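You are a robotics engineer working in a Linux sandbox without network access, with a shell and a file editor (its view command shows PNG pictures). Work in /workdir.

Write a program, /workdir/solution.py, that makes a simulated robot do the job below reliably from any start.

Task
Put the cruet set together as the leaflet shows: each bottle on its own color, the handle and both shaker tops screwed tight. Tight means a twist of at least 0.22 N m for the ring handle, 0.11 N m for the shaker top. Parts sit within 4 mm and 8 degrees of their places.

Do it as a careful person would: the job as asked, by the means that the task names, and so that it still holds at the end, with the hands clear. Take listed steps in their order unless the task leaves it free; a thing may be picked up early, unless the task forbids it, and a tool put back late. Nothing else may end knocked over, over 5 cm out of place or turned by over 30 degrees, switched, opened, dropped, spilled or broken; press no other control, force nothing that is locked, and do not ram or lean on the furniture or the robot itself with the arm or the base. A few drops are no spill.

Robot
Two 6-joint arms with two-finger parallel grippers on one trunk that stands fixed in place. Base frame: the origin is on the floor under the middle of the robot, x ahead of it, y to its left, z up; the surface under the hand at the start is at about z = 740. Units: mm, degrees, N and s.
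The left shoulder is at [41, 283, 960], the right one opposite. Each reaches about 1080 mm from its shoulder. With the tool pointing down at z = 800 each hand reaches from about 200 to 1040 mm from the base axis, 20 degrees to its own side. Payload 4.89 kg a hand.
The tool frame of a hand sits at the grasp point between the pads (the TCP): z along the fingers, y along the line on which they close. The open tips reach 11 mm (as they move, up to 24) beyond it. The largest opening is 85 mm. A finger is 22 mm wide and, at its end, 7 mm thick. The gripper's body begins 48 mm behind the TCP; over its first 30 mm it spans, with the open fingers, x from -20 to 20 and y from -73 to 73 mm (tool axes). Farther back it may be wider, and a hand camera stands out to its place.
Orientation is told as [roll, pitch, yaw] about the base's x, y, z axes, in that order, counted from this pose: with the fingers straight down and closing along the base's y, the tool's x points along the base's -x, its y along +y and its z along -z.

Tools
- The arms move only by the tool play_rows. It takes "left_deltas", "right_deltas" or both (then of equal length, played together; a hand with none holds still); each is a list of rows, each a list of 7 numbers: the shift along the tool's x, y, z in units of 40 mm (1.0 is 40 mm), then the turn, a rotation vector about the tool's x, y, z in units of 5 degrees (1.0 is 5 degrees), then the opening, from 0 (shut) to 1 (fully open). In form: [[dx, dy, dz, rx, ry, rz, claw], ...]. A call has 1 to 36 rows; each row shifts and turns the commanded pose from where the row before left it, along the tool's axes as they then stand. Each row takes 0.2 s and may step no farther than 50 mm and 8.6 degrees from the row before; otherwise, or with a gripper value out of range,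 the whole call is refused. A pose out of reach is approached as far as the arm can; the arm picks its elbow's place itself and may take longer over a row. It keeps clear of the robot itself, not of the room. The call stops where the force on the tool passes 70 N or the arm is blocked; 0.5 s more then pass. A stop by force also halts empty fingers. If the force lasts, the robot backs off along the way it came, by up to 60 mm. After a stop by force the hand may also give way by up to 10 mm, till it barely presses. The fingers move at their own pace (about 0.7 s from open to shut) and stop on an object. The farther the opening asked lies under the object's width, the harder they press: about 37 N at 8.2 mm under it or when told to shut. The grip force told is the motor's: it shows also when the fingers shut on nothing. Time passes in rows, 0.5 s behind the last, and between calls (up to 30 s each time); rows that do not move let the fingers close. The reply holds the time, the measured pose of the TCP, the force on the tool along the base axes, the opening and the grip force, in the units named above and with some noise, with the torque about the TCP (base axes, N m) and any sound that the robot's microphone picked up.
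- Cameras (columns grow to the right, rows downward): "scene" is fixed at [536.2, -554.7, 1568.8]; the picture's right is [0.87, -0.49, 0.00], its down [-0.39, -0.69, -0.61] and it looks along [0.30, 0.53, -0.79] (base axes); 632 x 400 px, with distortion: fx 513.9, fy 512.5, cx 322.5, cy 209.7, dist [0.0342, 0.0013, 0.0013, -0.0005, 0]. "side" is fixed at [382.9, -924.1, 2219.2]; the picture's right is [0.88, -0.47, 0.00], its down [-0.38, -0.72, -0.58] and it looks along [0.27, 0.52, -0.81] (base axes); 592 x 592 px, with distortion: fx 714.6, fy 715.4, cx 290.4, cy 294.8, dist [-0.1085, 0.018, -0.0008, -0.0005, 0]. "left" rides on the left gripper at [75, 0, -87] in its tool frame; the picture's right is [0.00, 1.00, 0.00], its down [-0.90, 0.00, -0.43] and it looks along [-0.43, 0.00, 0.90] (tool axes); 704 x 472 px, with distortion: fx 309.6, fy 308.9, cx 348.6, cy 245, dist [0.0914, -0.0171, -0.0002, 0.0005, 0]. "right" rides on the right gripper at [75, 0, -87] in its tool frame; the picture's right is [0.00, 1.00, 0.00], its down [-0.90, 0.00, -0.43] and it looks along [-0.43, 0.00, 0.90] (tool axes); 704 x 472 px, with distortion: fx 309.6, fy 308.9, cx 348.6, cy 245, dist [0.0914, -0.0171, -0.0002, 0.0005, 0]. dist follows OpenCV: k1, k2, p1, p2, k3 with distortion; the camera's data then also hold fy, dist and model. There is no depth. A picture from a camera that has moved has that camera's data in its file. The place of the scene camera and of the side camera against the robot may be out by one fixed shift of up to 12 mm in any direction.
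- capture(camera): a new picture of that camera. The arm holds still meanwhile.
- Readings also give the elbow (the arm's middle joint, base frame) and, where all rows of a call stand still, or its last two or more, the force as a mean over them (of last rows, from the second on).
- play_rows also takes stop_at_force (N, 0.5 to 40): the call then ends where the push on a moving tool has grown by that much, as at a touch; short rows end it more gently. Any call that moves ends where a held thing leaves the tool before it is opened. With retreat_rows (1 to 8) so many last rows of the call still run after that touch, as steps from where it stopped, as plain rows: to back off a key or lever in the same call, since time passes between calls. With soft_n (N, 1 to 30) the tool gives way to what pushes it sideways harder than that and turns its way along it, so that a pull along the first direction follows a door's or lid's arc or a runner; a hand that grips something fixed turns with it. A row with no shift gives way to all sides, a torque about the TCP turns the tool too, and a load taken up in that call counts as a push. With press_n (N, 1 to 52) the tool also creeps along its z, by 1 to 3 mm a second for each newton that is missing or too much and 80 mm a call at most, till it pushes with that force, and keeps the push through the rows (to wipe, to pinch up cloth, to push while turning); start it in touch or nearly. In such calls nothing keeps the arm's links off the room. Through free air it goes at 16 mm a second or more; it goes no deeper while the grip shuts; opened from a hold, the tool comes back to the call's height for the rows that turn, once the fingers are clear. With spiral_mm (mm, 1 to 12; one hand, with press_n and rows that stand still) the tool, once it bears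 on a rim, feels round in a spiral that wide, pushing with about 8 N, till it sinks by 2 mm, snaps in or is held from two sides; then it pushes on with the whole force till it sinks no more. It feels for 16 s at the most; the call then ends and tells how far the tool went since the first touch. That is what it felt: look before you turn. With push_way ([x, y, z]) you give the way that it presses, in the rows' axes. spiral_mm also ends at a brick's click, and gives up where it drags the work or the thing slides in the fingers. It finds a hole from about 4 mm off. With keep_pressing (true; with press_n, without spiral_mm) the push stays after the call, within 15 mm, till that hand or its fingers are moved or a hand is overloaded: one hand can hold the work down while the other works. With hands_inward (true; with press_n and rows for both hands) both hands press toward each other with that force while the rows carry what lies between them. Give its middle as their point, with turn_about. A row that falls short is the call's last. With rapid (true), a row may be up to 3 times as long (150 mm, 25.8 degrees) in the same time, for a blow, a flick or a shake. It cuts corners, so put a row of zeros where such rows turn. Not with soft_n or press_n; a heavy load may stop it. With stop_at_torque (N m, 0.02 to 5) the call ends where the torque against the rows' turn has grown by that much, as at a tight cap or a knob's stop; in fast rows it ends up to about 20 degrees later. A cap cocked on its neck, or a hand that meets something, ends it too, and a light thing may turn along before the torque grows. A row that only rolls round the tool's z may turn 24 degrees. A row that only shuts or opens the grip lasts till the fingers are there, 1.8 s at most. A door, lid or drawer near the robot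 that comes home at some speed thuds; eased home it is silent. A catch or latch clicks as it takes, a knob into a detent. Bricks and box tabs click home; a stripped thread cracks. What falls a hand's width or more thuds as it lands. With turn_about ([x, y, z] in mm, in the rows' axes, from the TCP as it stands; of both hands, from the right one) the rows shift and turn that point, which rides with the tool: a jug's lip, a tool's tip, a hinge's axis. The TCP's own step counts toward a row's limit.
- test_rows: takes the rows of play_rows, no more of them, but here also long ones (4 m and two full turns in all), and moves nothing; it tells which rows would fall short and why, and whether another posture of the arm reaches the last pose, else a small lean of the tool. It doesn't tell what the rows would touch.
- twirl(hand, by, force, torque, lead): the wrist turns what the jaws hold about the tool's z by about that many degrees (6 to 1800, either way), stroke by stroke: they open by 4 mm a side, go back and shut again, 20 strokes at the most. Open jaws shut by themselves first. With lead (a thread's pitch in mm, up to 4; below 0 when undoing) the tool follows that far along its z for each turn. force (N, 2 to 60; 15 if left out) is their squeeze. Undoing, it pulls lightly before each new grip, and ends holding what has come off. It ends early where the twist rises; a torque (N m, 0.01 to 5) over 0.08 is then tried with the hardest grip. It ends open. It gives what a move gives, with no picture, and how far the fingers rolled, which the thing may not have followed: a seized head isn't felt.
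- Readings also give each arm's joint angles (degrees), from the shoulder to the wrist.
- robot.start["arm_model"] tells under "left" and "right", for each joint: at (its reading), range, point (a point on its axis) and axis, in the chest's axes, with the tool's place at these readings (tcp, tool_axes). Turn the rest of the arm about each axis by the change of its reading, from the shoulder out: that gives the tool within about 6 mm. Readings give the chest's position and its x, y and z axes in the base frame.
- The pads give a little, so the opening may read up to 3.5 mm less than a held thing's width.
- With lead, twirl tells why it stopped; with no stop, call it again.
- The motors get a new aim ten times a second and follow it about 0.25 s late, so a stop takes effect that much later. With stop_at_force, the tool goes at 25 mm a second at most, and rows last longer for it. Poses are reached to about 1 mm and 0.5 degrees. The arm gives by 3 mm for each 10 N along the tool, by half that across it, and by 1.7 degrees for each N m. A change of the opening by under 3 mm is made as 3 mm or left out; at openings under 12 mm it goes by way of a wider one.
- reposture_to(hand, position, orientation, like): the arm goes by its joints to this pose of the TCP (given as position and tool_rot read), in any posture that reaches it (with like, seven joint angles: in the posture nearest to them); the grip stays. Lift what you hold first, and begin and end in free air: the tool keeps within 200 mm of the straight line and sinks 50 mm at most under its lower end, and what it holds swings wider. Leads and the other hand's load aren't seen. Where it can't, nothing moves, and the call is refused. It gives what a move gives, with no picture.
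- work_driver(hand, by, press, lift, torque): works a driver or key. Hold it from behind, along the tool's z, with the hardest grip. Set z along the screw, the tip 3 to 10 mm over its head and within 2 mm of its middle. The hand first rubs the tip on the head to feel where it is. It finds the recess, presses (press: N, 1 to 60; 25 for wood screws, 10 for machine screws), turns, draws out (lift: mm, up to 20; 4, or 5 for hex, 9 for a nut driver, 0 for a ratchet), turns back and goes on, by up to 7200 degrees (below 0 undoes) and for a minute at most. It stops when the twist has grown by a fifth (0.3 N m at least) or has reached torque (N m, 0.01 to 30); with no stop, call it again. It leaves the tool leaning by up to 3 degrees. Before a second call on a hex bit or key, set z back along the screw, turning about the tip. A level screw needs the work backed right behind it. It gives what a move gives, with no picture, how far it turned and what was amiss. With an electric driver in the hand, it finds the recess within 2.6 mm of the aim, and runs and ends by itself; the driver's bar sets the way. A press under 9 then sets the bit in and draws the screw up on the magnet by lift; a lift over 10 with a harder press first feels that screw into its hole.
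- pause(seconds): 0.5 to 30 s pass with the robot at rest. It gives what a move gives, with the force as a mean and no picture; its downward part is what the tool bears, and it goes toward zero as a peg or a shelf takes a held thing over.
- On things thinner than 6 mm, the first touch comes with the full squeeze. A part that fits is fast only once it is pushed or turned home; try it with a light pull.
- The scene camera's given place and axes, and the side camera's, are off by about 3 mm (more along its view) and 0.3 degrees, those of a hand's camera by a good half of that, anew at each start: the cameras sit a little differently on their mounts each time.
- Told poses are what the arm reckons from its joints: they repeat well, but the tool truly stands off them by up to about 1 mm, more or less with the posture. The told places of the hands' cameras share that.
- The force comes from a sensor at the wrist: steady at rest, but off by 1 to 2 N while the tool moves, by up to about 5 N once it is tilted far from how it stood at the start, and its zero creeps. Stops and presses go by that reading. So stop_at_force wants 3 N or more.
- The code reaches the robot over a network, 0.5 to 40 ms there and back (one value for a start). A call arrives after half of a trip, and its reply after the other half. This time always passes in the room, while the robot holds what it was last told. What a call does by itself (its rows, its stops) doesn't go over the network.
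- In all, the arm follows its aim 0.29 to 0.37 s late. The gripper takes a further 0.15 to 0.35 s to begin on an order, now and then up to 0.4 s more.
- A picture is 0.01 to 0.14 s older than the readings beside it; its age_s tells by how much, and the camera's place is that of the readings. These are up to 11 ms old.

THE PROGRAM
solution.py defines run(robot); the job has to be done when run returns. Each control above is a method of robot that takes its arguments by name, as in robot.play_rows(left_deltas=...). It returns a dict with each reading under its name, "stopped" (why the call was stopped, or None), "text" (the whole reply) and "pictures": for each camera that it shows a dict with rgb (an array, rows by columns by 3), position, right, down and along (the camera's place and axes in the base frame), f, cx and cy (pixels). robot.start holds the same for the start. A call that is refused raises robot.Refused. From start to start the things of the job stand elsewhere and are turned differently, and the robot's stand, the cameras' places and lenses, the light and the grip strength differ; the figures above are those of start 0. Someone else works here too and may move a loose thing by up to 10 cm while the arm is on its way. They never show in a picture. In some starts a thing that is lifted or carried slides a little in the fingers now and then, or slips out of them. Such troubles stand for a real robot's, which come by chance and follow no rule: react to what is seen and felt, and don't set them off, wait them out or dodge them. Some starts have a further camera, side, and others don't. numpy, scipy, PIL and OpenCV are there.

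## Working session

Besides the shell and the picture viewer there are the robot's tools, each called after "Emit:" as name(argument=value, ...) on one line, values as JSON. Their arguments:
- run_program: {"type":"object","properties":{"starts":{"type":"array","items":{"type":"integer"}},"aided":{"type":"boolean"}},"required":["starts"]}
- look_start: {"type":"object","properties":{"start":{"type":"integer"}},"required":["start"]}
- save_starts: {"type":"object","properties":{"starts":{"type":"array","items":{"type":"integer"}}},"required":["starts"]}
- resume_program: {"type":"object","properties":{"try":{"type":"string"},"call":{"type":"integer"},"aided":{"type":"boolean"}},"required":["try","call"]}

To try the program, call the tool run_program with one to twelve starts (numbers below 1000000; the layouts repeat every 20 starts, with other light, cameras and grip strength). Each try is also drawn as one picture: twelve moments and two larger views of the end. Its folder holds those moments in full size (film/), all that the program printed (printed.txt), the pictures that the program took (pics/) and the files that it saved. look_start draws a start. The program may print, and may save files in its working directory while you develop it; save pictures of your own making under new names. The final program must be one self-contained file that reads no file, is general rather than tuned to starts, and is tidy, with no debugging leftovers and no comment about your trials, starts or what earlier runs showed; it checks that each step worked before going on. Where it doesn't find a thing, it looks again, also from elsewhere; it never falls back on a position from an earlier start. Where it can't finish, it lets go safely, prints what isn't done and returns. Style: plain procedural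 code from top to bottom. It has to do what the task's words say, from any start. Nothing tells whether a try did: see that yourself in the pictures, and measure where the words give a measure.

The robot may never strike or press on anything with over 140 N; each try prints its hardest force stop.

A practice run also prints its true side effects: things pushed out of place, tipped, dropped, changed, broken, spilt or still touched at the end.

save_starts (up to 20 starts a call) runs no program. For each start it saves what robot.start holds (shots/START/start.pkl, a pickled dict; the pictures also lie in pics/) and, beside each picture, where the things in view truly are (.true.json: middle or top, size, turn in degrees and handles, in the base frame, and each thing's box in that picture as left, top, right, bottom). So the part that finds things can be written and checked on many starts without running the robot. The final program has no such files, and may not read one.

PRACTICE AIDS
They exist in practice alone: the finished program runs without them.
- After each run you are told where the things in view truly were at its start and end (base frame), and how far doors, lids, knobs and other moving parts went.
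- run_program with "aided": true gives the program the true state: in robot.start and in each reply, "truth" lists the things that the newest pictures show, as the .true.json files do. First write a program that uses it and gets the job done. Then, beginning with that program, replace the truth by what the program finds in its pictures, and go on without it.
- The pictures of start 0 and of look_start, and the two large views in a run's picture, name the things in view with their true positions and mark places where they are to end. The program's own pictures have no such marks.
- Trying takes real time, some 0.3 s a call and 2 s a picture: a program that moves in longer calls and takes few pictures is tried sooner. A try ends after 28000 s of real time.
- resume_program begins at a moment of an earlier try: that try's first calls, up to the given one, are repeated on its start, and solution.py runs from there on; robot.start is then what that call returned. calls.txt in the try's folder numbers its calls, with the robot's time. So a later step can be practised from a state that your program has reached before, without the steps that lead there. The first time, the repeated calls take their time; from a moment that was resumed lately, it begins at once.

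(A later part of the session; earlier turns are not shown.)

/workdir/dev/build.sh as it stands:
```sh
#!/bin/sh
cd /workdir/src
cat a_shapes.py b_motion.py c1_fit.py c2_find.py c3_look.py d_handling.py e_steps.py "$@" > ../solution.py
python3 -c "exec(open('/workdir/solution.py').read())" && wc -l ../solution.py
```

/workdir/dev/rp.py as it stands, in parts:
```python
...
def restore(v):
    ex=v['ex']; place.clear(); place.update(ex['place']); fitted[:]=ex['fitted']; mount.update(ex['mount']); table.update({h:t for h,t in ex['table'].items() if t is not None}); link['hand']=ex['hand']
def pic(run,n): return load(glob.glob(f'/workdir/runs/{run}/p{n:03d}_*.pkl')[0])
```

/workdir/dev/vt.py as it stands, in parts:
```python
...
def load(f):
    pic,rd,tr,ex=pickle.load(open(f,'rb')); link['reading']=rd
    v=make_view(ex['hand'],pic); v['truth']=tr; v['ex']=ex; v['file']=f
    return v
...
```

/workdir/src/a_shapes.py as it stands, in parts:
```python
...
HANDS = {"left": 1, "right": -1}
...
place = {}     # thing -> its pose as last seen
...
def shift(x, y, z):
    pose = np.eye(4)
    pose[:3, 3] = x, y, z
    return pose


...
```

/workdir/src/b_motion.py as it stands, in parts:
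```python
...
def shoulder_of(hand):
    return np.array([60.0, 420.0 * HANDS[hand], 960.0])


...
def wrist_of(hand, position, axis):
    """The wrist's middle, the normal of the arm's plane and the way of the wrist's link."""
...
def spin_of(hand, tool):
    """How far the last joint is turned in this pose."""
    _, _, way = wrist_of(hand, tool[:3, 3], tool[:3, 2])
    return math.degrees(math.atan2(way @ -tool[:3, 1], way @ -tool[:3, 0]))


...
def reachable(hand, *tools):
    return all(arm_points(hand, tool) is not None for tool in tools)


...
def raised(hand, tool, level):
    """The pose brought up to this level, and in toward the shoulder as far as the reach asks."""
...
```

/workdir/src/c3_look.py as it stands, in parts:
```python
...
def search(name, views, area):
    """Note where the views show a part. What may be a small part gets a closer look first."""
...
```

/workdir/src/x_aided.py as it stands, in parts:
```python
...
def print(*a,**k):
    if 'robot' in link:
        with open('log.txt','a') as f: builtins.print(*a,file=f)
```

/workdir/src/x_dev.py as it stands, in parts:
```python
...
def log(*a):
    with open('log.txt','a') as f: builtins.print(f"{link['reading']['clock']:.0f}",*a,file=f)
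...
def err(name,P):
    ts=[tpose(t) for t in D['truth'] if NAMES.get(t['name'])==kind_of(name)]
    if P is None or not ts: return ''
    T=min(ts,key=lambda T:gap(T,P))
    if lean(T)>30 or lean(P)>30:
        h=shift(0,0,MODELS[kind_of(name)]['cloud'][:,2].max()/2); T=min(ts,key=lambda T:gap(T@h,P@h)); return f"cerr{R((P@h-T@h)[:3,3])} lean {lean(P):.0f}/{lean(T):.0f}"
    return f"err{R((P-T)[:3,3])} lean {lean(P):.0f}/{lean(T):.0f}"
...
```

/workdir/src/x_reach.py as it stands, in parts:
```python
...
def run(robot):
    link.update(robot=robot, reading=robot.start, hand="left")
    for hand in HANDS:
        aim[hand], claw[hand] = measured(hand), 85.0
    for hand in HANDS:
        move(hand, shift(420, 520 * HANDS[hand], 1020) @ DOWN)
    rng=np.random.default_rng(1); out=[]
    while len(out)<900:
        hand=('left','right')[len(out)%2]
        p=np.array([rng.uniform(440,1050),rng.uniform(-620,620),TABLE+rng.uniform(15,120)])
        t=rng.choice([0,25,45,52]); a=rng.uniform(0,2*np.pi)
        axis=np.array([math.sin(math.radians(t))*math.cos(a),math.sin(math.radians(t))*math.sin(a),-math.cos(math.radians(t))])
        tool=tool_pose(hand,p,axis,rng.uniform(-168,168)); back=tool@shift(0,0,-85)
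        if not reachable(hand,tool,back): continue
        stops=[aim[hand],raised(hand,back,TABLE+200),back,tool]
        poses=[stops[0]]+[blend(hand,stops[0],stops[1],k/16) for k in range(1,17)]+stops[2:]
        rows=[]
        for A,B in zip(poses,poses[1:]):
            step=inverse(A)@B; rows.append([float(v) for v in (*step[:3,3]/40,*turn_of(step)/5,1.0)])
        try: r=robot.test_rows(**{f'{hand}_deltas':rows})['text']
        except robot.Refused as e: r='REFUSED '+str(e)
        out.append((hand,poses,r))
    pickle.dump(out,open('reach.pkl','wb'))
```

```bash
cd /workdir; for d in runs/024_*; do echo "== $d"; grep -h '!!\|DROP\|SHIFT\|False\|lose\|push_clear\|Traceback' $d/log.txt | cut -c1-190; done | head -230
```

```text
== runs/024_start28
82 DROPS ['top2', 'stopper1'] pepper
166   !! left stopped in row 3 (left hand): the held thing left the tool; the comman [] [978.3, 418.1, 792.8] 0.0
170 lose ('frame', [981.0, 417.0, 740.0]) 
170 pick_up ('frame', 'left', False, 'tilt', 8, 'cost', 9.6, 'w', 44.9) 
492 SHIFT pepper
493 lose ('base', [507.0, 159.0, 740.0]) 
493 insert ('pepper', False) 
508 lose ('pepper', [540.0, -120.0, 740.0]) 
607   !! right stopped in row 3 (right hand): the held thing left the tool; the comma [] [908.2, -227.7, 832.2] 22.8
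610 lose ('salt', [908.0, -236.0, 740.0]) 
610 pick_up ('salt', 'right', False, 'tilt', 8, 'cost', 9.8, 'w', 55.9) 
896 DROP top2 [648.0, 59.0, 850.0] 130
899 insert ('top2', False) 
899 lose ('top2', [648.0, 59.0, 850.0]) 
902 put_down ('top2', False, [630.0, -10.0, 740.0], 0) 
1033 lose ('top2', [630.0, -10.0, 740.0]) 
1234 DROP stopper1 [622.0, 259.0, 874.0] 113
1235   !! left None ['heard: thud'] [620.9, 259.5, 872.8] 31.6
1236 insert ('stopper1', False) 
1236 lose ('stopper1', [622.0, 259.0, 874.0]) 
1240 put_down ('stopper1', False, [630.0, 310.0, 740.0], 0) 
== runs/024_start29
81 DROPS ['top2', 'stopper1'] frame
167 SHIFT frame
168 lose ('base', [629.0, 90.0, 740.0]) 
168 insert ('frame', False) 
183 lose ('frame', [570.0, 430.0, 740.0]) 
796 DROP top2 [685.0, -43.0, 857.0] 170
798 insert ('top2', False) 
798 lose ('top2', [685.0, -43.0, 857.0]) 
802 put_down ('top2', False, [680.0, -70.0, 740.0], 0) 
930 lose ('top2', [560.0, -90.0, 740.0]) 
1118 lose ('stopper1', [1002.0, 351.0, 740.0]) 
1118 pick_up ('stopper1', 'left', False, 'tilt', 16, 'cost', 11.6, 'w', 41.0) 
1212 DROP stopper1 [650.0, 167.0, 862.0] 118
1215 insert ('stopper1', False) 
1215 lose ('stopper1', [650.0, 167.0, 862.0]) 
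1218 put_down ('stopper1', False, [660.0, 220.0, 740.0], 0) 
== runs/024_start34
83 DROPS ['top2', 'stopper1'] top1
638 SHIFT top1
639 lose ('base', [632.0, -163.0, 740.0]) 
639 insert ('top1', False) 
653 lose ('top1', [540.0, 110.0, 740.0]) 
862 insert ('top1', False) 
874 lose ('top1', [650.0, 10.0, 740.0]) 
1076 DROP top2 [701.0, -177.0, 851.0] 129
1079 insert ('top2', False) 
1079 lose ('top2', [701.0, -177.0, 851.0]) 
1082 put_down ('top2', False, [740.0, -190.0, 740.0], 0) 
1170 lose ('top2', [760.0, -330.0, 754.0]) 
1170 pick_up ('top2', 'right', False, 'tilt', 50, 'cost', 17.0, 'w', 49.2) 
1244 lose ('top2', [680.0, -290.0, 740.0]) 
1437 DROP stopper1 [654.0, 13.0, 874.0] 171
1438   !! left None ['heard: thud'] [655.0, 12.8, 874.0] 31.1
1440 insert ('stopper1', False) 
1440 lose ('stopper1', [654.0, 13.0, 874.0]) 
1443 put_down ('stopper1', False, [650.0, 10.0, 740.0], 0) 
== runs/024_start35
80 DROPS ['top2', 'stopper2'] pepper
104 lose ('base', [570.0, 50.0, 740.0]) 
104 calibrate ('left', False, [0.0, 0.0, 0.0], [0.0, 0.0, 0.0]) 
489 SHIFT pepper
490 lose ('base', [602.0, -2.0, 740.0]) 
490 insert ('pepper', False) 
503 lose ('pepper', [560.0, 280.0, 740.0]) 
870 DROP top2 [585.0, -118.0, 854.0] 169
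873 insert ('top2', False) 
873 lose ('top2', [585.0, -118.0, 854.0]) 
876 put_down ('top2', False, [590.0, -130.0, 740.0], 0) 
964 lose ('top2', [540.0, -120.0, 754.0]) 
1032 lose ('top2', [540.0, -120.0, 740.0]) 
1308 DROP stopper2 [695.0, 189.0, 847.0] 186
1311 insert ('stopper2', False) 
1311 lose ('stopper2', [695.0, 189.0, 847.0]) 
1314 put_down ('stopper2', False, [700.0, 190.0, 740.0], 0) 
== runs/024_start36
80 DROPS ['top1', 'stopper2'] frame
162 lose ('frame', [784.0, 209.0, 740.0]) 
162 pick_up ('frame', 'left', False, 'tilt', 0, 'cost', 7.3, 'w', 44.8) 
201 SHIFT frame
201 lose ('base', [535.0, 29.0, 740.0]) 
201 insert ('frame', False) 
216 lose ('frame', [660.0, 360.0, 740.0]) 
694 DROP top1 [727.0, -97.0, 865.0] 170
696 insert ('top1', False) 
696 lose ('top1', [727.0, -97.0, 865.0]) 
700 put_down ('top1', False, [710.0, -120.0, 740.0], 0) 
828 lose ('top1', [550.0, 180.0, 740.0]) 
1240 DROP stopper2 [716.0, 102.0, 846.0] 163
1243 insert ('stopper2', False) 
1243 lose ('stopper2', [716.0, 102.0, 846.0]) 
1246 put_down ('stopper2', False, [710.0, 120.0, 740.0], 0) 
== runs/024_start37
76 DROPS ['top1', 'stopper2'] frame
166 SHIFT frame
166 lose ('base', [603.0, -100.0, 740.0]) 
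166 insert ('frame', False) 
181 lose ('frame', [570.0, 240.0, 740.0]) 
661 DROP top1 [664.0, -34.0, 865.0] 150
664 insert ('top1', False) 
664 lose ('top1', [664.0, -34.0, 865.0]) 
667 put_down ('top1', False, [630.0, 20.0, 740.0], 0) 
788 lose ('top1', [630.0, 20.0, 740.0]) 
1202 DROP stopper2 [614.0, -4.0, 847.0] 151
1205 insert ('stopper2', False) 
1205 lose ('stopper2', [614.0, -4.0, 847.0]) 
1208 put_down ('stopper2', False, [620.0, 20.0, 740.0], 0) 
== runs/024_start42
135 DROPS ['top2', 'stopper2'] oil
505 SHIFT oil
506 lose ('base', [604.0, 86.0, 740.0]) 
506 insert ('oil', False) 
521 lose ('oil', [710.0, -190.0, 740.0]) 
783   !! right stopped in row 6 (right hand): the held thing left the tool; the comma [] [835.9, 83.5, 836.7] 0.0
783 lose ('top2', [836.0, 84.0, 837.0]) 
786 put_down ('top2', False, [750.0, 220.0, 740.0], 0) 
854 DROP top2 [828.0, 49.0, 872.0] 166
857 insert ('top2', False) 
857 lose ('top2', [828.0, 49.0, 872.0]) 
860 put_down ('top2', False, [750.0, 220.0, 740.0], 0) 
998 lose ('top2', [570.0, -80.0, 740.0]) 
1251 DROP stopper2 [772.0, 89.0, 838.0] 111
1254 insert ('stopper2', False) 
1254 lose ('stopper2', [772.0, 89.0, 838.0]) 
1257 put_down ('stopper2', False, [750.0, 220.0, 740.0], 0) 
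== runs/024_start52
76 DROPS ['top1', 'stopper2'] top1
124 lose ('base', [628.0, 91.0, 740.0]) 
124 calibrate ('right', False, [0.0, 0.0, 0.0], [0.0, 0.0, 0.0]) 
652 SHIFT top1
653 lose ('base', [622.0, 83.0, 740.0]) 
653 insert ('top1', False) 
666 lose ('top1', [590.0, -190.0, 740.0]) 
758 DROP top1 [581.0, -58.0, 877.0] 169
760 insert ('top1', False) 
760 lose ('top1', [581.0, -58.0, 877.0]) 
763 put_down ('top1', False, [570.0, -60.0, 740.0], 0) 
934   !! right None ['right hand out of reach, approached as far as the arm can: row 23 (row 23: the a'] [370.3, -199.1, 890.4] 48.8
963 lose ('top1', [570.0, -60.0, 740.0]) 
1340 DROP stopper2 [614.0, 208.0, 864.0] 108
1343 insert ('stopper2', False) 
1343 lose ('stopper2', [614.0, 208.0, 864.0]) 
1346 put_down ('stopper2', False, [630.0, 260.0, 740.0], 0) 
== runs/024_start53
84 DROPS ['top1', 'stopper2'] vinegar
548 SHIFT vinegar
549 lose ('base', [589.0, 65.0, 740.0]) 
549 insert ('vinegar', False) 
564 lose ('vinegar', [700.0, -210.0, 740.0]) 
708 DROP top1 [636.0, -129.0, 860.0] 160
711 insert ('top1', False) 
711 lose ('top1', [636.0, -129.0, 860.0]) 
714 put_down ('top1', False, [640.0, -150.0, 740.0], 0) 
842 lose ('top1', [540.0, -110.0, 740.0]) 
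1277 DROP stopper2 [700.0, 157.0, 879.0] 140
1278   !! left None ['heard: thud'] [699.1, 157.5, 879.6] 30.7
1280 insert ('stopper2', False) 
1280 lose ('stopper2', [700.0, 157.0, 879.0]) 
1283 put_down ('stopper2', False, [700.0, 180.0, 740.0], 0) 
== runs/024_start54
82 DROPS ['top2', 'stopper1'] stopper1
704 DROP top2 [689.0, -175.0, 833.0] 114
706 insert ('top2', False) 
706 lose ('top2', [689.0, -175.0, 833.0]) 
710 put_down ('top2', False, [740.0, -190.0, 740.0], 0) 
813 pick_up ('top2', 'left', False, 'tilt', 50, 'cost', 19.9, 'w', 48.7) 
846 lose ('top2', [740.0, -190.0, 740.0]) 
1037 SHIFT stopper1
1038 lose ('base', [553.0, -89.0, 741.0]) 
1038 insert ('stopper1', False) 
1053 lose ('stopper1', [710.0, 140.0, 740.0]) 
1138 DROP stopper1 [647.0, 4.0, 850.0] 162
1141 insert ('stopper1', False) 
1141 lose ('stopper1', [647.0, 4.0, 850.0]) 
1144 put_down ('stopper1', False, [650.0, 10.0, 740.0], 0) 
== runs/024_start58
80 DROPS ['top1', 'stopper2'] frame
163 lose ('frame', [613.0, 340.0, 740.0]) 
163 pick_up ('frame', 'left', False, 'tilt', 0, 'cost', 6.5, 'w', 44.6) 
202 SHIFT frame
203 lose ('base', [619.0, 1.0, 740.0]) 
203 insert ('frame', False) 
218 lose ('frame', [570.0, 340.0, 740.0]) 
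331   !! left None ['left hand out of reach, approached as far as the arm can: row 6 (row 6: the arm '] [349.0, 224.4, 889.5] 43.9
768 DROP top1 [696.0, 10.0, 847.0] 133
771 insert ('top1', False) 
771 lose ('top1', [696.0, 10.0, 847.0]) 
774 put_down ('top1', False, [710.0, 140.0, 740.0], 0) 
901 lose ('top1', [540.0, -200.0, 740.0]) 
1281 DROP stopper2 [672.0, 78.0, 877.0] 150
1284 insert ('stopper2', False) 
1284 lose ('stopper2', [672.0, 78.0, 877.0]) 
1287 put_down ('stopper2', False, [680.0, 90.0, 740.0], 0) 
== runs/024_start59
84 DROPS ['top2', 'stopper1'] stopper1
727 DROP top2 [676.0, -276.0, 881.0] 171
730 insert ('top2', False) 
730 lose ('top2', [676.0, -276.0, 881.0]) 
733 put_down ('top2', False, [680.0, -280.0, 740.0], 0) 
848 lose ('top2', [780.0, -420.0, 740.0]) 
1048 SHIFT stopper1
1048 lose ('base', [612.0, -184.0, 740.0]) 
1048 insert ('stopper1', False) 
1063 lose ('stopper1', [620.0, 90.0, 740.0]) 
1151 DROP stopper1 [594.0, -34.0, 845.0] 109
1154 insert ('stopper1', False) 
1154 lose ('stopper1', [594.0, -34.0, 845.0]) 
1157 put_down ('stopper1', False, [620.0, 30.0, 740.0], 0) 
```

```bash
cd /workdir; grep -h '^[0-9]* centre' runs/024_*/log.txt | awk '{print $3,$4,$5,$6,$7,$8,$9}' | sort | head -40; grep -h "screw ('handle" runs/024_*/log.txt | sed 's/^[0-9]* //' | cut -c1-260
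```

```text
handle 0.0 0.0 7.4 [-2.4, -0.9, 0.7]
handle 0.0 0.0 7.6 [-0.2, -0.3, -0.1]
handle 0.0 0.0 7.6 [-1.3, 2.1, -1.5]
handle 0.0 0.0 7.6 [-2.2, 1.6, -0.1]
handle 0.0 0.0 7.6 [1.1, -0.8, 0.2]
handle 0.0 0.0 7.7 [-0.9, 0.4, 1.1]
handle 0.0 0.0 7.7 [-1.1, -3.2, -0.1]
handle 0.0 0.0 7.7 [0.5, -0.6, 0.4]
handle 0.0 0.0 7.7 [4.3, -0.1, -1.4]
handle 0.0 0.0 7.8 [-0.1, 0.6, -3.0]
handle 0.0 0.0 7.8 [0.4, 1.9, 0.5]
handle 1.2 0.4 7.5 [1.1, 1.7, -0.6]
top1 0.0 0.0 28.5 [0.3, 0.2, 0.8]
top1 0.0 0.0 28.7 [0.9, -1.0, 0.7]
top1 0.0 0.0 28.8 [-1.2, -0.5, 0.1]
top1 0.0 0.0 28.8 [0.1, 0.0, 0.5]
top1 0.0 0.0 28.8 [0.5, -0.3, 0.4]
top1 0.0 0.0 28.8 [0.6, -0.5, 1.7]
top1 0.6 1.0 28.8 [-1.0, 0.3, 0.9]
top1 0.6 1.1 28.8 [1.1, 0.7, -0.2]
top1 1.1 1.0 28.9 [-0.1, -2.1, 0.4]
top1 1.3 0.3 28.8 [0.1, -1.0, 0.5]
top1 1.3 0.9 28.9 [-0.8, 0.4, -0.5]
top1 1.4 1.3 28.8 [0.3, 1.0, -0.4]
top2 0.0 0.0 28.3 [0.1, -1.5, 1.4]
top2 0.0 0.0 28.4 [-0.2, -0.5, 0.7]
top2 0.0 0.0 28.7 [0.7, 0.6, 1.6]
top2 0.0 0.0 28.8 [-0.6, -0.1, 1.7]
top2 0.0 0.0 28.8 [-1.4, 0.2, 1.3]
top2 0.0 0.0 28.8 [0.6, 0.1, 1.0]
top2 0.0 0.0 28.8 [1.2, -0.1, 2.2]
top2 0.0 0.0 28.8 [1.2, 0.2, 1.2]
top2 0.0 0.0 28.9 [-0.4, 2.2, -0.2]
top2 0.0 0.0 28.9 [-1.3, -1.0, 0.8]
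top2 0.9 2.4 28.4 [0.4, 0.4, -0.2]
top2 1.4 2.8 28.5 [-1.1, -0.1, 0.4]
screw ('handle', True, 'stroke', 180.0, [-0.01, 0.06, 0.09, 0.13, 0.17, 0.22, 0.28, 0.33, 0.41]) 
screw ('handle', True, 'stroke', 180.0, [0.02, 0.14, 0.2, 0.28, 0.32, 0.43]) 
screw ('handle', True, 'stroke', 180.0, [0.02, 0.02, 0.05, 0.06, 0.06, 0.05, 0.06, 0.04, 0.04, 0.04, 0.04, 0.04, 0.06, 0.22, 0.28, 0.39, 0.45]) 
screw ('handle', True, 'stroke', 180.0, [0.04, 0.15, 0.23, 0.31, 0.39, 0.43]) 
screw ('handle', True, 'stroke', 180.0, [-0.02, 0.12, 0.19, 0.29, 0.36, 0.42]) 
screw ('handle', True, 'stroke', 180.0, [-0.04, 0.12, 0.21, 0.27, 0.35]) 
screw ('handle', True, 'stroke', 180.0, [0.01, 0.03, 0.04, 0.04, 0.02, 0.06, 0.01, 0.11, 0.15, 0.22, 0.22, 0.29, 0.36, 0.4]) 
screw ('handle', True, 'stroke', 180.0, [0.0, 0.13, 0.17, 0.19, 0.24, 0.32, 0.38, 0.45]) 
screw ('handle', True, 'stroke', 180.0, [-0.01, 0.1, 0.18, 0.2, 0.25, 0.33, 0.34, 0.43]) 
screw ('handle', True, 'stroke', 180.0, [0.01, 0.12, 0.12, 0.17, 0.22, 0.28, 0.34, 0.42]) 
screw ('handle', True, 'stroke', 180.0, [-0.01, 0.1, 0.14, 0.17, 0.23, 0.26, 0.36, 0.42]) 
screw ('handle', True, 'stroke', 180.0, [-0.0, 0.15, 0.23, 0.32, 0.39]) 
```

```bash
cd /workdir; show(){ echo "== $1"; awk -v a=$2 -v b=$3 '$1>=a && $1<=b' runs/024_start$1/log.txt | cut -c1-175; }; show 34 725 935; show 35 85 150; show 54 780 816; show 36 155 190; show 58 315 345; show 52 905 945
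```

```text
== 34
738 pick_up ('top1', 'left', True, 'tilt', 0, 'cost', 8.9, 'w', 28.9) 
742      look_in_hand p56 top1 0.57 d [-0.1, -0.5, -0.3] [-0.1, 0.7, -0.0] err[1.0, 0.1, -1.0] lean 1/0
742      look_at_stand p56 frame 0.65 d [0.3, -0.5, 0.0] [0.0, 0.0, -0.2] err[-0.2, -0.5, 0.6] lean 0/0
742      look_at_stand p56 base 0.39 d [0.2, 0.3, 0.0] [0.0, -0.0, -1.1] err[0.0, -0.0, 0.0] lean 0/0
742      look_at_stand p56 salt 0.52 d [0.3, -0.2, 0.0] [0.0, 0.0, -0.0] err[1.0, 0.1, -0.5] lean 0/0
748 touch_down ('top1', 10.0, [-0.1, 1.0, -0.6]) 
750      look_in_hand p57 top1 0.60 d [-0.1, 0.0, 0.2] [-0.1, 0.3, -0.0] err[0.4, -0.6, -0.6] lean 0/1
750      look_at_stand p57 frame 0.64 d [-0.1, -0.1, -0.0] [0.0, -0.0, -0.1] err[-0.3, -0.5, 0.6] lean 0/0
750      look_at_stand p57 base 0.56 d [0.1, 0.2, 0.0] [-0.0, -0.0, -0.3] err[0.0, 0.1, 0.0] lean 0/0
750      look_at_stand p57 salt 0.52 d [-0.0, 0.0, -0.0] [0.0, 0.0, -0.1] err[-0.0, 0.1, -0.5] lean 0/0
756 touch_down ('top1', 10.6, [-0.2, 1.2, -0.3]) 
759      look_in_hand p58 top1 0.60 d [0.1, 0.1, 0.2] [-0.0, 0.1, -0.0] err[0.8, -0.8, -0.4] lean 0/1
759      look_at_stand p58 frame 0.65 d [0.1, 0.0, -0.2] [-0.0, 0.0, -0.0] err[-0.2, -0.5, 0.4] lean 0/0
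759      look_at_stand p58 base 0.57 d [0.1, 0.1, 0.0] [0.0, 0.0, -0.4] err[0.2, 0.2, -0.2] lean 0/0
759      look_at_stand p58 salt 0.48 d [0.1, 0.1, 0.0] [0.0, 0.0, 0.1] err[0.2, -0.7, -0.7] lean 0/0
765 touch_down ('top1', 11.1, [-0.3, 1.1, -0.6]) 
770 touch_down ('top1', 10.8, [-0.5, 0.7, -0.6]) 
776 touch_down ('top1', 10.4, [-0.1, 0.6, -0.3]) 
782 touch_down ('top1', 11.9, [-0.2, 0.9, 1.0]) 
787 touch_down ('top1', 12.0, [-0.3, 0.7, 1.5]) 
790 touch_down ('top1', 11.4, [-0.1, 1.0, -0.1]) 
793      look_in_hand p59 top1 0.59 d [0.0, -0.1, 0.1] [-0.4, 1.9, -0.0] err[-0.1, -1.0, -1.2] lean 2/2
793      look_at_stand p59 frame 0.64 d [-0.0, -0.0, -0.0] [-0.0, 0.0, 0.0] err[-0.2, -0.5, 0.4] lean 0/0
793      look_at_stand p59 base 0.49 d [-0.1, -0.1, 0.0] [0.0, -0.0, 0.2] err[0.1, 0.0, -0.2] lean 0/0
793      look_at_stand p59 salt 0.51 d [-0.7, 0.2, -0.0] [0.0, 0.0, 0.2] err[0.5, -0.5, -0.7] lean 0/0
799 touch_down ('top1', 12.0, [0.0, 0.7, 0.4]) 
804 touch_down ('top1', 12.0, [0.1, 1.0, 1.1]) 
810 touch_down ('top1', 11.9, [-0.1, 0.8, 0.6]) 
816 touch_down ('top1', 12.1, [-0.1, 0.5, 0.8]) 
821 touch_down ('top1', 12.0, [-0.2, 1.0, 0.7]) 
827 touch_down ('top1', 12.0, [-0.1, 0.2, 0.6]) 
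833 touch_down ('top1', 11.8, [-0.3, 1.2, 1.6]) 
838 touch_down ('top1', 11.3, [-0.1, 1.4, -0.2]) 
844 touch_down ('top1', 11.7, [-0.2, 1.5, 1.1]) 
850 touch_down ('top1', 11.7, [-0.4, 1.2, 1.0]) 
855 touch_down ('top1', 11.5, [-0.5, 1.1, 0.6]) 
860 touch_down ('top1', 11.5, [-0.4, 1.0, 0.4]) 
862 insert ('top1', False) 
866      look_in_hand p60 top1 0.47 d [0.3, 0.1, 0.6] [-0.3, 1.4, 0.0] err[1.0, -1.3, -0.1] lean 1/2
871 touch_down ('top1', -0.2, [0.3, 0.9, 0.3]) 
874 put_down ('top1', True, [650.0, 10.0, 740.0], 0) 
874 lose ('top1', [650.0, 10.0, 740.0]) 
890 locate top1 [649.0, 10.0, 740.0] err[-0.2, -0.8, 0.0] lean 0/0 0:0.63*0.65 90:0.58*0.20 90:0.58*0.19 
912 locate top1 [649.0, 10.0, 740.0] err[0.0, -0.9, 0.0] lean 0/0 0:0.63*0.59 180:0.49*0.13 
922      look_at p67 top1 0.71 d [-0.0, 0.1, 0.0] [0.0, 0.0, -0.1] err[-0.0, -0.8, 0.0] lean 0/0
935 pick_up ('top1', 'left', True, 'tilt', 0, 'cost', 9.5, 'w', 28.9) 
== 35
86      look_in_hand p10 base 0.56 d [0.4, -0.1, 3.5] [0.1, 0.1, 0.0] err[-2.1, 0.2, 3.4] lean 0/1
91 touch_down ('base', 3.4, [0.3, -0.5, -12.3]) 
94 put_down ('base', True, [570.0, 50.0, 740.0], 0) 
99      calibrate p11 base 0.61 d [2.2, -0.1, 3.0] [0.0, 0.0, -0.1] err[1.2, -0.1, 3.0] lean 0/0
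104      calibrate p12 base 0.09 d [8.6, -6.8, 2.7] [0.0, 0.0, -0.3] err[28.6, -59.8, 2.7] lean 0/0
104 lose ('base', [570.0, 50.0, 740.0]) 
104 calibrate ('left', False, [0.0, 0.0, 0.0], [0.0, 0.0, 0.0]) 
118 locate base [549.0, 103.0, 740.0] err[-1.4, -0.5, 0.0] lean 0/0 0:0.70*0.39 
125      look_at p16 base 0.64 d [-0.2, -0.4, 3.3] [0.0, 0.0, -0.1] err[-1.6, -0.9, 3.3] lean 0/0
137 pick_up ('base', 'left', True, 'tilt', 0, 'cost', 5.0, 'w', 9.9) 
140      look_in_hand p17 base 0.56 d [-0.6, 0.4, 3.4] [0.1, 0.3, 0.1] err[-1.5, -0.6, 3.7] lean 0/0
144 touch_down ('base', 3.6, [1.2, -0.5, -11.8]) 
147 put_down ('base', True, [570.0, 50.0, 740.0], 0) 
== 54
789 pick_up ('top2', 'right', True, 'tilt', 44, 'cost', 18.7, 'w', 27.9) 
795      look_in_hand p52 top2 0.39 d [-0.5, -0.8, -1.2] [0.7, -0.4, 0.0] cerr[-0.2, -0.9, 0.1] lean 89/90
800 touch_down ('top2', 0.0, [0.1, -0.6, 0.9]) 
803 put_down ('top2', True, [740.0, -190.0, 754.0], 90) 
803 set_out ('top2', True) cpu20
803 plan_fitting ('top2', 'none') 
813      look_at p53 top2 0.34 d [-5.1, 4.3, 0.0] [0.0, 0.0, 0.7] cerr[1.4, -0.1, 0.5] lean 90/90
813 pick_up ('top2', 'left', False, 'tilt', 50, 'cost', 19.9, 'w', 48.7) 
813 set_out ('top2', True) 
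813 plan_fitting ('top2', 'none') 
== 36
162 lose ('frame', [784.0, 209.0, 740.0]) 
162 pick_up ('frame', 'left', False, 'tilt', 0, 'cost', 7.3, 'w', 44.8) 
176 locate frame [879.0, 198.0, 740.0] err[-0.5, -0.3, 0.5] lean 0/0 0:0.86*0.65 
183      look_at p23 frame 0.66 d [0.2, -0.2, 0.0] [0.0, 0.0, 0.0] err[-0.3, -0.6, 0.5] lean 0/0
== 58
320      look_in_hand p36 handle 0.23 d [0.8, -0.2, -0.9] [-0.0, -0.5, 0.1] cerr[-0.1, -0.2, -0.9] lean 97/97
325 touch_down ('handle', -1.0, [0.6, 0.0, 0.7]) 
328 put_down ('handle', True, [540.0, 130.0, 754.0], 97) 
328 set_out ('handle', True) cpu10
328 plan_fitting ('handle', 'none') 
331   !! left None ['left hand out of reach, approached as far as the arm can: row 6 (row 6: the arm '] [349.0, 224.4, 889.5] 43.9
332      look_at p37 handle 0.29 d [-2.6, 1.0, 0.0] [0.0, -0.0, 0.4] cerr[-2.3, 1.0, -0.2] lean 97/97
== 52
934   !! right None ['right hand out of reach, approached as far as the arm can: row 23 (row 23: the a'] [370.3, -199.1, 890.4] 48.8
935      look_at p72 top1 0.46 d [-2.7, 1.9, 0.0] [0.0, -0.0, -0.4] cerr[-1.2, -0.6, -0.5] lean 90/90
```

```bash
cd /workdir; cat > dev/ins.py <<'E'
import glob,re,sys,collections
seqs=collections.defaultdict(list)
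for f in sorted(sum((glob.glob(f'/workdir/runs/{p}_*/log.txt') for p in sys.argv[1:]),[])):
    cur=[]
    for l in open(f):
        m=re.search(r"touch_down \('(\w+)', ([-\d.]+)",l)
        if m: cur.append(float(m[2]))
        m=re.search(r"(insert|put_down) \('([a-z]+)\d?', (\w+)",l)
        if m:
            if m[1]=='insert' and cur: seqs[m[2]].append((f.split('/')[-2],cur,m[3]))
            cur=[]
for k,v in seqs.items():
    print(k,len(v),'first-time',sum(len(c)==1 and ok=='True' for _,c,ok in v),'final range',min(c[-1] for _,c,ok in v if ok=='True'),max(c[-1] for _,c,ok in v if ok=='True'))
    for r,c,ok in v:
        if len(c)>1 or ok!='True': print('   ',r,c,ok)
E
python3 dev/ins.py 016 017 018 019 020 024
```

```text
frame 39 first-time 27 final range -0.7 2.2
    018_start24 [17.0, -0.1] True
    019_start13 [17.5, 17.0, 0.1] True
    019_start15 [16.9, 0.0] True
    019_start18 [17.2, -0.4] True
    019_start27 [17.3, 16.1, -0.3] True
    019_start39 [16.1, 16.2, -0.5] True
    020_start32 [16.2, -0.6] True
    020_start33 [16.5, -0.6] True
    020_start35 [17.5, 2.5, 2.2] True
    020_start37 [16.9, -0.0] True
    020_start41 [17.1, -0.2] True
    024_start34 [16.4, 16.2, 16.8, 16.0, -0.3] True
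handle 39 first-time 34 final range 1.5 5.9
    018_start30 [12.1, 3.7] True
    019_start17 [20.1, 17.4, 15.3, 15.3, 15.3, 15.2, 15.3, 15.0, 5.9] True
    019_start22 [11.5, 2.7] True
    020_start28 [14.6, 14.1, 13.1, 13.0, 12.9, 12.9, 12.9, 13.0, 11.8, 11.7, 11.9, 11.6, 11.8, 2.7] True
    020_start35 [14.2, 4.8] True
pepper 35 first-time 35 final range -1.0 2.2
salt 35 first-time 34 final range -0.7 1.0
    019_start13 [3.2, 0.2] True
vinegar 34 first-time 31 final range -3.1 1.6
    019_start13 [4.7, -0.3] True
    024_start52 [3.4, 1.1] True
    024_start58 [19.5, 41.0, 37.4, 37.1, 40.0, 2.4, 2.6, 37.7, 40.1, 40.4, 38.6, -0.6] True
oil 34 first-time 33 final range -1.3 1.6
    019_start27 [40.2, 39.1, 0.0] True
top 64 first-time 51 final range 3.3 7.4
    019_start16 [10.7, 3.8] True
    019_start17 [10.3, 3.6] True
    019_start18 [10.3, 4.4] True
    019_start20 [11.0, 4.6] True
    019_start20 [11.2, 4.1] True
    019_start26 [11.2, 4.5] True
    019_start27 [11.2, 4.4] True
    019_start39 [11.3, 10.8, 4.6] True
    020_start36 [10.2, 11.3, 11.6, 11.5, 10.4, 4.4] True
    024_start34 [10.0, 10.6, 11.1, 10.8, 10.4, 11.9, 12.0, 11.4, 12.0, 12.0, 11.9, 12.1, 12.0, 12.0, 11.8, 11.3, 11.7, 11.7, 11.5, 11.5] False
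    024_start35 [10.8, 10.5, 10.8, 10.5, 9.7, 3.9] True
    024_start36 [10.0, 3.7] True
    024_start36 [11.4, 4.8] True
stopper 55 first-time 51 final range 7.1 12.2
    018_start23 [12.5, 10.9] True
    019_start20 [12.7, 10.3] True
    024_start42 [12.6, 11.7] True
    024_start52 [12.4, 10.0] True
```

```bash
cd /workdir; grep -n 'vinegar' runs/024_start58/log.txt | cut -c1-170 | head -40; n=$(grep -n "pick_up ('vinegar" runs/024_start58/log.txt | head -1 | cut -d: -f1); sed -n "$((n-2)),$((n+26))p" runs/024_start58/log.txt | grep 'look_at_stand' | cut -c1-150
```

```text
3:30 locate vinegar [724.0, -117.0, 740.0] err[-1.5, 1.6, 0.0] lean 0/0 0:0.47*0.54 90:0.41*0.16 90:0.42*0.14 
106:603      look_at p48 vinegar 0.42 d [1.3, -2.0, 0.0] [0.0, 0.0, 3.5] err[-0.2, -0.4, 0.0] lean 0/0
107:615 pick_up ('vinegar', 'right', True, 'tilt', 0, 'cost', 7.1, 'w', 36.0) 
108:620      look_in_hand p49 vinegar 0.15 d [-0.7, -0.8, -0.9] [-2.3, 1.4, -0.0] err[-3.3, -3.5, 15.1] lean 2/1
111:626 touch_down ('vinegar', 19.5, [-1.2, -3.0, 0.5]) 
112:629      look_in_hand p50 vinegar 0.18 d [-0.7, -1.1, -0.5] [-2.2, 1.3, 0.0] err[-3.2, -3.6, 14.2] lean 1/1
115:634 touch_down ('vinegar', 41.0, [0.1, -0.2, -0.9]) 
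116:639 touch_down ('vinegar', 37.4, [-0.5, -0.7, 1.3]) 
117:645 touch_down ('vinegar', 37.1, [0.1, -0.3, 1.5]) 
118:648      look_in_hand p51 vinegar 0.16 d [1.1, 1.4, 2.0] [3.3, -2.1, 0.0] err[-2.2, -3.2, -0.4] lean 4/9
121:653 touch_down ('vinegar', 40.0, [0.8, -0.5, 0.7]) 
122:661 touch_down ('vinegar', 2.4, [-0.5, 0.3, 1.1]) 
123:669 touch_down ('vinegar', 2.6, [0.0, -0.5, 0.7]) 
124:676 touch_down ('vinegar', 37.7, [-0.5, -2.3, -1.2]) 
125:681 touch_down ('vinegar', 40.1, [0.5, -0.1, 0.7]) 
126:687 touch_down ('vinegar', 40.4, [1.1, 0.0, -0.2]) 
127:689      look_in_hand p52 vinegar 0.37 d [-0.1, -0.2, -0.5] [3.7, -2.1, 0.0] err[0.0, -0.7, -1.0] lean 4/5
130:694 touch_down ('vinegar', 38.6, [0.7, 0.3, -2.3]) 
131:702 touch_down ('vinegar', -0.6, [0.4, -0.1, 1.0]) 
132:702 insert ('vinegar', True) 
135:706      sits p53 vinegar 0.59 d [0.7, -0.3, -0.0] [0.1, 0.4, 0.4] err[-1.5, -0.4, 0.0] lean 0/0
136:706 sits ('vinegar', True) 
250:1427      look_at_stand p97 vinegar 0.55 d [0.6, -0.3, -0.0] [-0.0, 0.0, 0.4] err[-1.8, -0.0, 0.1] lean 0/0
255:1446      look_at_stand p98 vinegar 0.46 d [0.8, -0.4, -0.0] [-0.0, 0.0, 0.3] err[-0.8, -0.6, 0.2] lean 0/0
258:1450 END ['frame', 'handle', 'pepper', 'salt', 'vinegar', 'oil', 'top1', 'top2', 'stopper1', 'stopper2']
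620      look_at_stand p49 frame 0.61 d [0.6, -0.5, 0.2] [0.0, 0.0, -0.0] err[-0.1, -1.0, 0.5] lean 0/0
620      look_at_stand p49 base 0.75 d [-0.1, 0.2, 0.0] [-0.0, 0.0, -0.0] err[-0.2, -0.6, -0.1] lean 0/0
629      look_at_stand p50 frame 0.64 d [-0.0, 0.1, 0.2] [-0.0, -0.0, 0.2] err[-0.1, -1.0, 0.7] lean 0/0
629      look_at_stand p50 base 0.32 d [-0.0, -0.0, 0.0] [-0.0, -0.0, 0.0] err[-0.2, -0.6, 0.1] lean 0/0
648      look_at_stand p51 frame 0.62 d [0.1, 0.2, 0.0] [0.0, -0.0, -0.0] err[0.0, -0.8, 0.7] lean 0/0
648      look_at_stand p51 base 0.41 d [-0.1, 0.0, 0.0] [-0.0, -0.0, 0.2] err[-0.2, -0.4, 0.1] lean 0/0
689      look_at_stand p52 frame 0.68 d [-0.0, 0.0, -0.1] [0.0, 0.0, 0.1] err[-0.0, -0.8, 0.6] lean 0/0
689      look_at_stand p52 base 0.61 d [0.0, 0.0, 0.0] [-0.0, -0.0, -0.1] err[-0.2, -0.4, 0.0] lean 0/0
706      look_at_stand p53 frame 0.71 d [0.1, 0.1, -0.0] [0.0, -0.0, 0.0] err[0.1, -0.6, 0.6] lean 0/0
```

```bash
cd /workdir; cat > dev/inh.py <<'E'
import glob,re,sys,collections,numpy as np
S=collections.defaultdict(list)
for f in sorted(sum((glob.glob(f'/workdir/runs/{p}_*/log.txt') for p in sys.argv[1:]),[])):
    for l in open(f):
        m=re.search(r"look_in_hand (p\d+) ([a-z]+)\d? ([\d.]+) d (\[.*?\]) (\[.*?\]) c?err(\[.*?\]) lean (\d+)/(\d+)",l)
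        if m:
            d,e=eval(m[4]),eval(m[6]); S[m[2]].append((float(m[3]),np.linalg.norm(e)))
            if m[2]!='base' and (np.linalg.norm(e)>3.5 or np.linalg.norm(d)>3.5): print(f.split('/')[-2],m[1],m[2],m[3],'d',d,'err',e,m[7],m[8])
for k,v in S.items():
    v=np.array(v); print(k,len(v),'share pct',np.percentile(v[:,0],[0,5,25,50,100]).round(2),'err',np.percentile(v[:,1],[50,90,100]).round(1))
E
python3 dev/inh.py 016 017 018 019 020 024
```

```text
019_start13 p24 frame 0.64 d [-0.2, 0.1, -3.9] err [0.6, 0.3, 0.0] 0 0
019_start14 p40 vinegar 0.45 d [-0.0, 0.2, -3.7] err [1.5, 2.1, 0.8] 1 3
019_start14 p47 oil 0.39 d [0.2, -0.2, 0.1] err [99.7, 3.9, -0.1] 90 90
019_start16 p78 stopper 0.26 d [0.7, -0.8, -0.3] err [-19.2, 35.4, 0.2] 89 88
019_start17 p20 frame 0.60 d [-0.5, -0.4, -6.4] err [-0.6, -0.4, -0.3] 0 0
019_start17 p27 handle 0.26 d [-1.4, 1.1, -3.2] err [-2.1, 2.4, 8.5] 2 1
019_start17 p28 handle 0.22 d [-0.6, 0.7, -3.0] err [-1.3, 1.5, 4.6] 0 1
019_start18 p77 stopper 0.22 d [-0.3, 0.2, 0.1] err [-41.2, -1.4, -0.1] 89 88
019_start25 p34 pepper 0.39 d [-0.4, -0.1, -5.6] err [-2.0, 1.4, 1.7] 1 3
019_start25 p43 oil 0.48 d [1.3, 0.7, -3.5] err [4.0, 2.2, 0.1] 2 2
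019_start26 p20 frame 0.58 d [0.1, 1.1, -3.8] err [-0.6, 0.2, 0.4] 0 0
019_start26 p31 salt 0.56 d [-0.5, -0.2, -3.7] err [-1.3, 1.1, 0.5] 1 2
019_start26 p41 oil 0.07 d [0.1, 0.0, 0.6] err [4.8, -2.8, 20.1] 0 5
019_start26 p42 oil 0.37 d [0.2, -0.5, -9.1] err [0.9, -1.4, 2.4] 0 1
019_start26 p57 top 0.53 d [-1.3, 0.3, -1.2] err [-22.8, 0.3, -0.5] 90 90
019_start27 p39 vinegar 0.56 d [0.1, -0.0, -0.4] err [-4.4, 15.1, 0.3] 90 90
019_start39 p43 vinegar 0.46 d [0.4, 0.4, -0.0] err [44.2, 75.9, -0.7] 90 90
020_start28 p27 handle 0.14 d [0.9, -0.1, 1.4] err [-3.7, -2.3, 24.1] 1 3
020_start28 p28 handle 0.26 d [0.6, -0.3, -0.1] err [-2.3, -3.2, 1.2] 1 4
020_start32 p35 vinegar 0.51 d [0.7, -0.4, 0.3] err [3.6, -1.5, 0.7] 1 1
020_start35 p28 handle 0.28 d [-0.2, 0.3, -5.5] err [-1.4, -2.0, 1.1] 1 1
020_start35 p92 stopper 0.17 d [0.1, -0.0, -0.6] err [5.0, -8.0, -12.2] 0 48
020_start37 p38 vinegar 0.06 d [-0.1, -0.0, -0.3] err [-2.1, -1.6, -7.8] 1 36
020_start38 p37 vinegar 0.05 d [-0.2, 0.1, 1.9] err [-5.0, -14.7, -2.4] 1 18
024_start28 p43 pepper 0.39 d [-0.0, 0.2, -4.4] err [1.2, -1.9, 0.6] 2 3
024_start28 p56 oil 0.39 d [0.7, 1.8, -4.3] err [1.8, 4.1, -0.1] 3 2
024_start34 p78 top 0.47 d [-0.2, -0.3, 0.1] err [0.4, 1.8, 4.2] 90 90
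024_start35 p27 frame 0.59 d [-0.2, 0.1, -4.5] err [-0.8, -1.6, -0.4] 0 0
024_start35 p34 handle 0.31 d [-0.8, 0.0, -3.9] err [-2.0, -2.4, 1.5] 1 1
024_start42 p68 top 0.32 d [-0.2, -0.3, -4.7] err [-0.6, -0.8, -0.3] 1 1
024_start52 p31 frame 0.60 d [-0.3, 0.4, -3.5] err [0.3, 0.5, -0.1] 0 0
024_start52 p39 pepper 0.57 d [-0.2, -1.0, -5.1] err [-1.1, -4.3, -0.4] 3 3
024_start58 p49 vinegar 0.15 d [-0.7, -0.8, -0.9] err [-3.3, -3.5, 15.1] 2 1
024_start58 p50 vinegar 0.18 d [-0.7, -1.1, -0.5] err [-3.2, -3.6, 14.2] 1 1
024_start58 p51 vinegar 0.16 d [1.1, 1.4, 2.0] err [-2.2, -3.2, -0.4] 4 9
base 43 share pct [0.46 0.5  0.52 0.54 0.59] err [3.  4.1 5.6]
frame 64 share pct [0.42 0.52 0.57 0.6  0.66] err [0.9 1.3 1.9]
handle 111 share pct [0.14 0.24 0.32 0.39 0.53] err [ 1.3  2.8 24.5]
pepper 43 share pct [0.3  0.38 0.44 0.48 0.63] err [1.1 2.5 4.5]
salt 36 share pct [0.43 0.45 0.5  0.54 0.64] err [1.  1.6 1.8]
vinegar 53 share pct [0.05 0.16 0.42 0.46 0.63] err [ 1.4  7.4 87.8]
oil 43 share pct [0.07 0.36 0.41 0.46 0.58] err [ 1.2  2.9 99.8]
top 154 share pct [0.26 0.34 0.43 0.53 0.73] err [ 0.9  1.6 22.8]
stopper 122 share pct [0.17 0.26 0.31 0.36 0.5 ] err [ 1.   2.  41.2]
```

```bash
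cd /workdir; sed -i 's/rng.uniform(440,1050)/rng.uniform(400,640)/; s/rng.choice(\[0,25,45,52\]); a=rng.uniform(0,2\*np.pi)/rng.choice([25,38,45,52]); a=rng.uniform(-1.7,1.7)/; s/len(out)<900/len(out)<700/' src/x_reach.py; dev/build.sh x_reach.py; cat dev/rp.py
```

```text
1450 ../solution.py
"""replay helpers: full source with saved pictures"""
import os,sys; os.environ['SRC']='a_shapes.py b_motion.py c1_fit.py c2_find.py c3_look.py d_handling.py e_steps.py'
from vt import *
def restore(v):
    ex=v['ex']; place.clear(); place.update(ex['place']); fitted[:]=ex['fitted']; mount.update(ex['mount']); table.update({h:t for h,t in ex['table'].items() if t is not None}); link['hand']=ex['hand']
def pic(run,n): return load(glob.glob(f'/workdir/runs/{run}/p{n:03d}_*.pkl')[0])
```

Emit:
run_program(starts=[37], aided=true)

```text
start 37: the program ran to its end; ended at 13 s after 702 calls; force stops 0; side effects: none; picture: runs/025_start37/film.png
truly, at the start (base frame, mm): cruet stand base middle [833.0, 105.0, 782.0], turned -90.0 degrees; bottle frame middle [719.0, 291.0, 750.0], turned 68.0 degrees; oil cruet middle [724.0, -228.0, 790.0], turned -31.0 degrees; cruet stopper middle [918.0, 416.0, 760.0], turned 166.0 degrees; vinegar cruet middle [670.0, 77.0, 790.0], turned -34.0 degrees; cruet stopper middle [795.0, 541.0, 760.0], turned 158.0 degrees; salt shaker middle [806.0, -51.0, 779.0], turned -103.0 degrees; pepper shaker middle [936.0, -43.0, 779.0], turned -126.0 degrees; ring handle middle [895.0, 307.0, 749.0], turned 142.0 degrees; shaker top middle [823.0, -204.0, 751.0], turned 54.0 degrees; shaker top middle [664.0, -34.0, 751.0], turned -156.0 degrees; stopper holder middle [820.0, 450.0, 751.0], turned -90.0 degrees
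truly, at the end (base frame, mm): cruet stand base middle [833.0, 105.0, 782.0], turned -90.0 degrees; bottle frame middle [719.0, 291.0, 750.0], turned 68.0 degrees; oil cruet middle [724.0, -228.0, 790.0], turned -31.0 degrees; cruet stopper middle [918.0, 416.0, 760.0], turned 166.0 degrees; vinegar cruet middle [670.0, 77.0, 790.0], turned -34.0 degrees; cruet stopper middle [795.0, 541.0, 760.0], turned 158.0 degrees; salt shaker middle [806.0, -51.0, 779.0], turned -103.0 degrees; pepper shaker middle [936.0, -43.0, 779.0], turned -126.0 degrees; ring handle middle [895.0, 307.0, 749.0], turned 142.0 degrees; shaker top middle [823.0, -204.0, 751.0], turned 54.0 degrees; shaker top middle [664.0, -34.0, 751.0], turned -156.0 degrees
```

```bash
cd /workdir; export OMP_NUM_THREADS=1; cat > dev/reach_an.py <<'E'
import pickle, numpy as np, re, collections, sys
exec(open('/workdir/src/a_shapes.py').read()); exec(open('/workdir/src/b_motion.py').read())
out=pickle.load(open('/workdir/runs/025_start37/reach.pkl','rb'))
c=collections.Counter(re.search(r'\(row \d+: ([^;]*)',r)[1] if 'every' not in r else 'ok' for h,p,r in out); print(c)
rows=[]
for h,p,r in out:
    W=np.array([wrist_of(h,t[:3,3],t[:3,2])[0] for t in p[-3:]]); W[:,1]*=HANDS[h]
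    k=W[:,0].argmin(); rows.append((W[k,0],W[k,1],W[k,2],'every' not in r, r))
rows.sort(key=lambda r:r[0])
for lo in range(100,420,20):
    s=[r for r in rows if lo<=r[0]<lo+20]; print(lo,len(s),sum(r[3] for r in s),[(round(r[1]),round(r[2])) for r in s if r[3]][:9])
for r in rows:
    if r[3] and r[0]>230: print(np.round(r[:3]),r[4][:150])
E
python3 dev/reach_an.py; cat dev/vt.py | head -40
```

```text
Counter({'ok': 700})
100 0 0 []
120 0 0 []
140 0 0 []
160 1 0 []
180 1 0 []
200 1 0 []
220 7 0 []
240 7 0 []
260 7 0 []
280 14 0 []
300 21 0 []
320 22 0 []
340 29 0 []
360 40 0 []
380 58 0 []
400 48 0 []
import sys,glob,pickle,time,os,re
src=''.join(open('/workdir/src/'+f).read() for f in os.environ.get('SRC','a_shapes.py b_motion.py c1_fit.py').split())
exec(compile(src,'src','exec'))
from mont import mont
np.set_printoptions(suppress=True,precision=2,linewidth=200)
NAMES={'cruet stand base':'base','bottle frame':'frame','oil cruet':'oil','vinegar cruet':'vinegar','salt shaker':'salt','pepper shaker':'pepper','ring handle':'handle','shaker top':'top','cruet stopper':'stopper','stopper holder':'holder'}
def tpose(t):
    T=shift(*t['centre'])@turn(0,0,t['yaw'])@turn(t['tilt'],0,0)@shift(0,0,-t['size'][2]/2)
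    if t['tilt']==0 and abs(T[2,3]-740)<1: T[2,3]=740
    return T
def load(f):
    pic,rd,tr,ex=pickle.load(open(f,'rb')); link['reading']=rd
    v=make_view(ex['hand'],pic); v['truth']=tr; v['ex']=ex; v['file']=f
    return v
def settruth(v):
    place.clear()
    for t in v['truth']:
        k=NAMES.get(t['name'])
        if k:
            if k in('top','stopper'): k+='2' if k+'1' in place else '1'
            place[k]=tpose(t)
def files(run,pat): return sorted(glob.glob(f'/workdir/runs/{run}/p*{pat}*.pkl'))
def draw(v,items,sc=5,pad=12,size=None,raw=False):
    cam=camera_of(v); P=np.vstack([project(v,cam,cloud_of(n,T)) for n,T in items])
    lo=np.maximum(P.min(0)-pad,0).astype(int); hi=np.minimum(P.max(0)+pad,[703,471]).astype(int)
    if size: sc=size/max(hi-lo)
    im=np.clip(v['rgb'][lo[1]:hi[1],lo[0]:hi[0],::-1],0,255).astype(np.uint8)
    im=cv2.resize(im,None,fx=sc,fy=sc,interpolation=cv2.INTER_CUBIC)
    if not raw:
      for n,T in items:
        pts,nr,w=outline_of(v,n,T)
        for q in (project(v,cam,apply(T,pts))-lo+.5)*sc-.5: cv2.circle(im,(int(round(q[0]*8)),int(round(q[1]*8))),10,(255,0,255),-1,cv2.LINE_AA,3)
    return im
def calib(run,hand):
    vs=[v for v in map(load,files(run,'calib')) if v['hand']==hand]
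    settruth(vs[-1]); B=place['base']
    mount[hand]=np.eye(4)
    def at(x,v): return B@shift(x[0],x[1],0)@turn(0,0,x[2]), v['told']@shift(*x[3:6])@turn(*x[6:9])
    x,sh=fit_edges(vs,'base',at,[1,1,1,1.5,1.5,2,.25,.25,.25],(2,1,.7,.7))
    mount[hand]=shift(*x[3:6])@turn(*x[6:9])
```

```bash
cd /workdir/dev; export OMP_NUM_THREADS=1; cat > t1.py <<'E'
from rp import *
for run,n in (('024_start58',37),('024_start52',72)):
    v=pic(run,n); restore(v); g=v['ex']['extra']; hand=g['hand']
    t=place[g['name']]@g['hold']; s=t@shift(0,0,-85)
    print(hand,'tool',t[:3,3],t[:3,2],'spin',spin_of(hand,t),'standoff',s[:3,3])
    for lv in (0,890):
        h=shift(0,0,max(0,lv-s[2,3]))@s; w,nrm,way=wrist_of(hand,h[:3,3],h[:3,2]); end=w-100*way+HANDS[hand]*134*nrm
        print(lv,reachable(hand,h),w,np.linalg.norm(end-shoulder_of(hand)),spin_of(hand,h),raised(hand,s,lv)[:3,3])
E
python3 t1.py
```

```text
left tool [512.55 130.   766.93] [ 0.75 -0.   -0.66] spin 18.69592589765266 standoff [448.4  130.   822.69]
0 True [265.76 130.   981.46] 262.0588871416498 22.686477070467813 [448.4  130.   822.69]
890 False [ 265.76  130.   1048.77] 258.30292421426697 22.686477070467813 [256.09 273.59 890.  ]
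right tool [546.97 -73.29 766.74] [ 0.66  0.38 -0.64] spin 7.131472350668796 standoff [ 490.58 -105.85  821.38]
0 True [ 330.04 -198.54  976.93] 263.85308739832175 8.578779656602222 [ 490.58 -105.85  821.38]
890 False [ 330.04 -198.54 1045.55] 257.4015390481986 8.578779656602222 [ 296.7  -247.31  890.  ]
```

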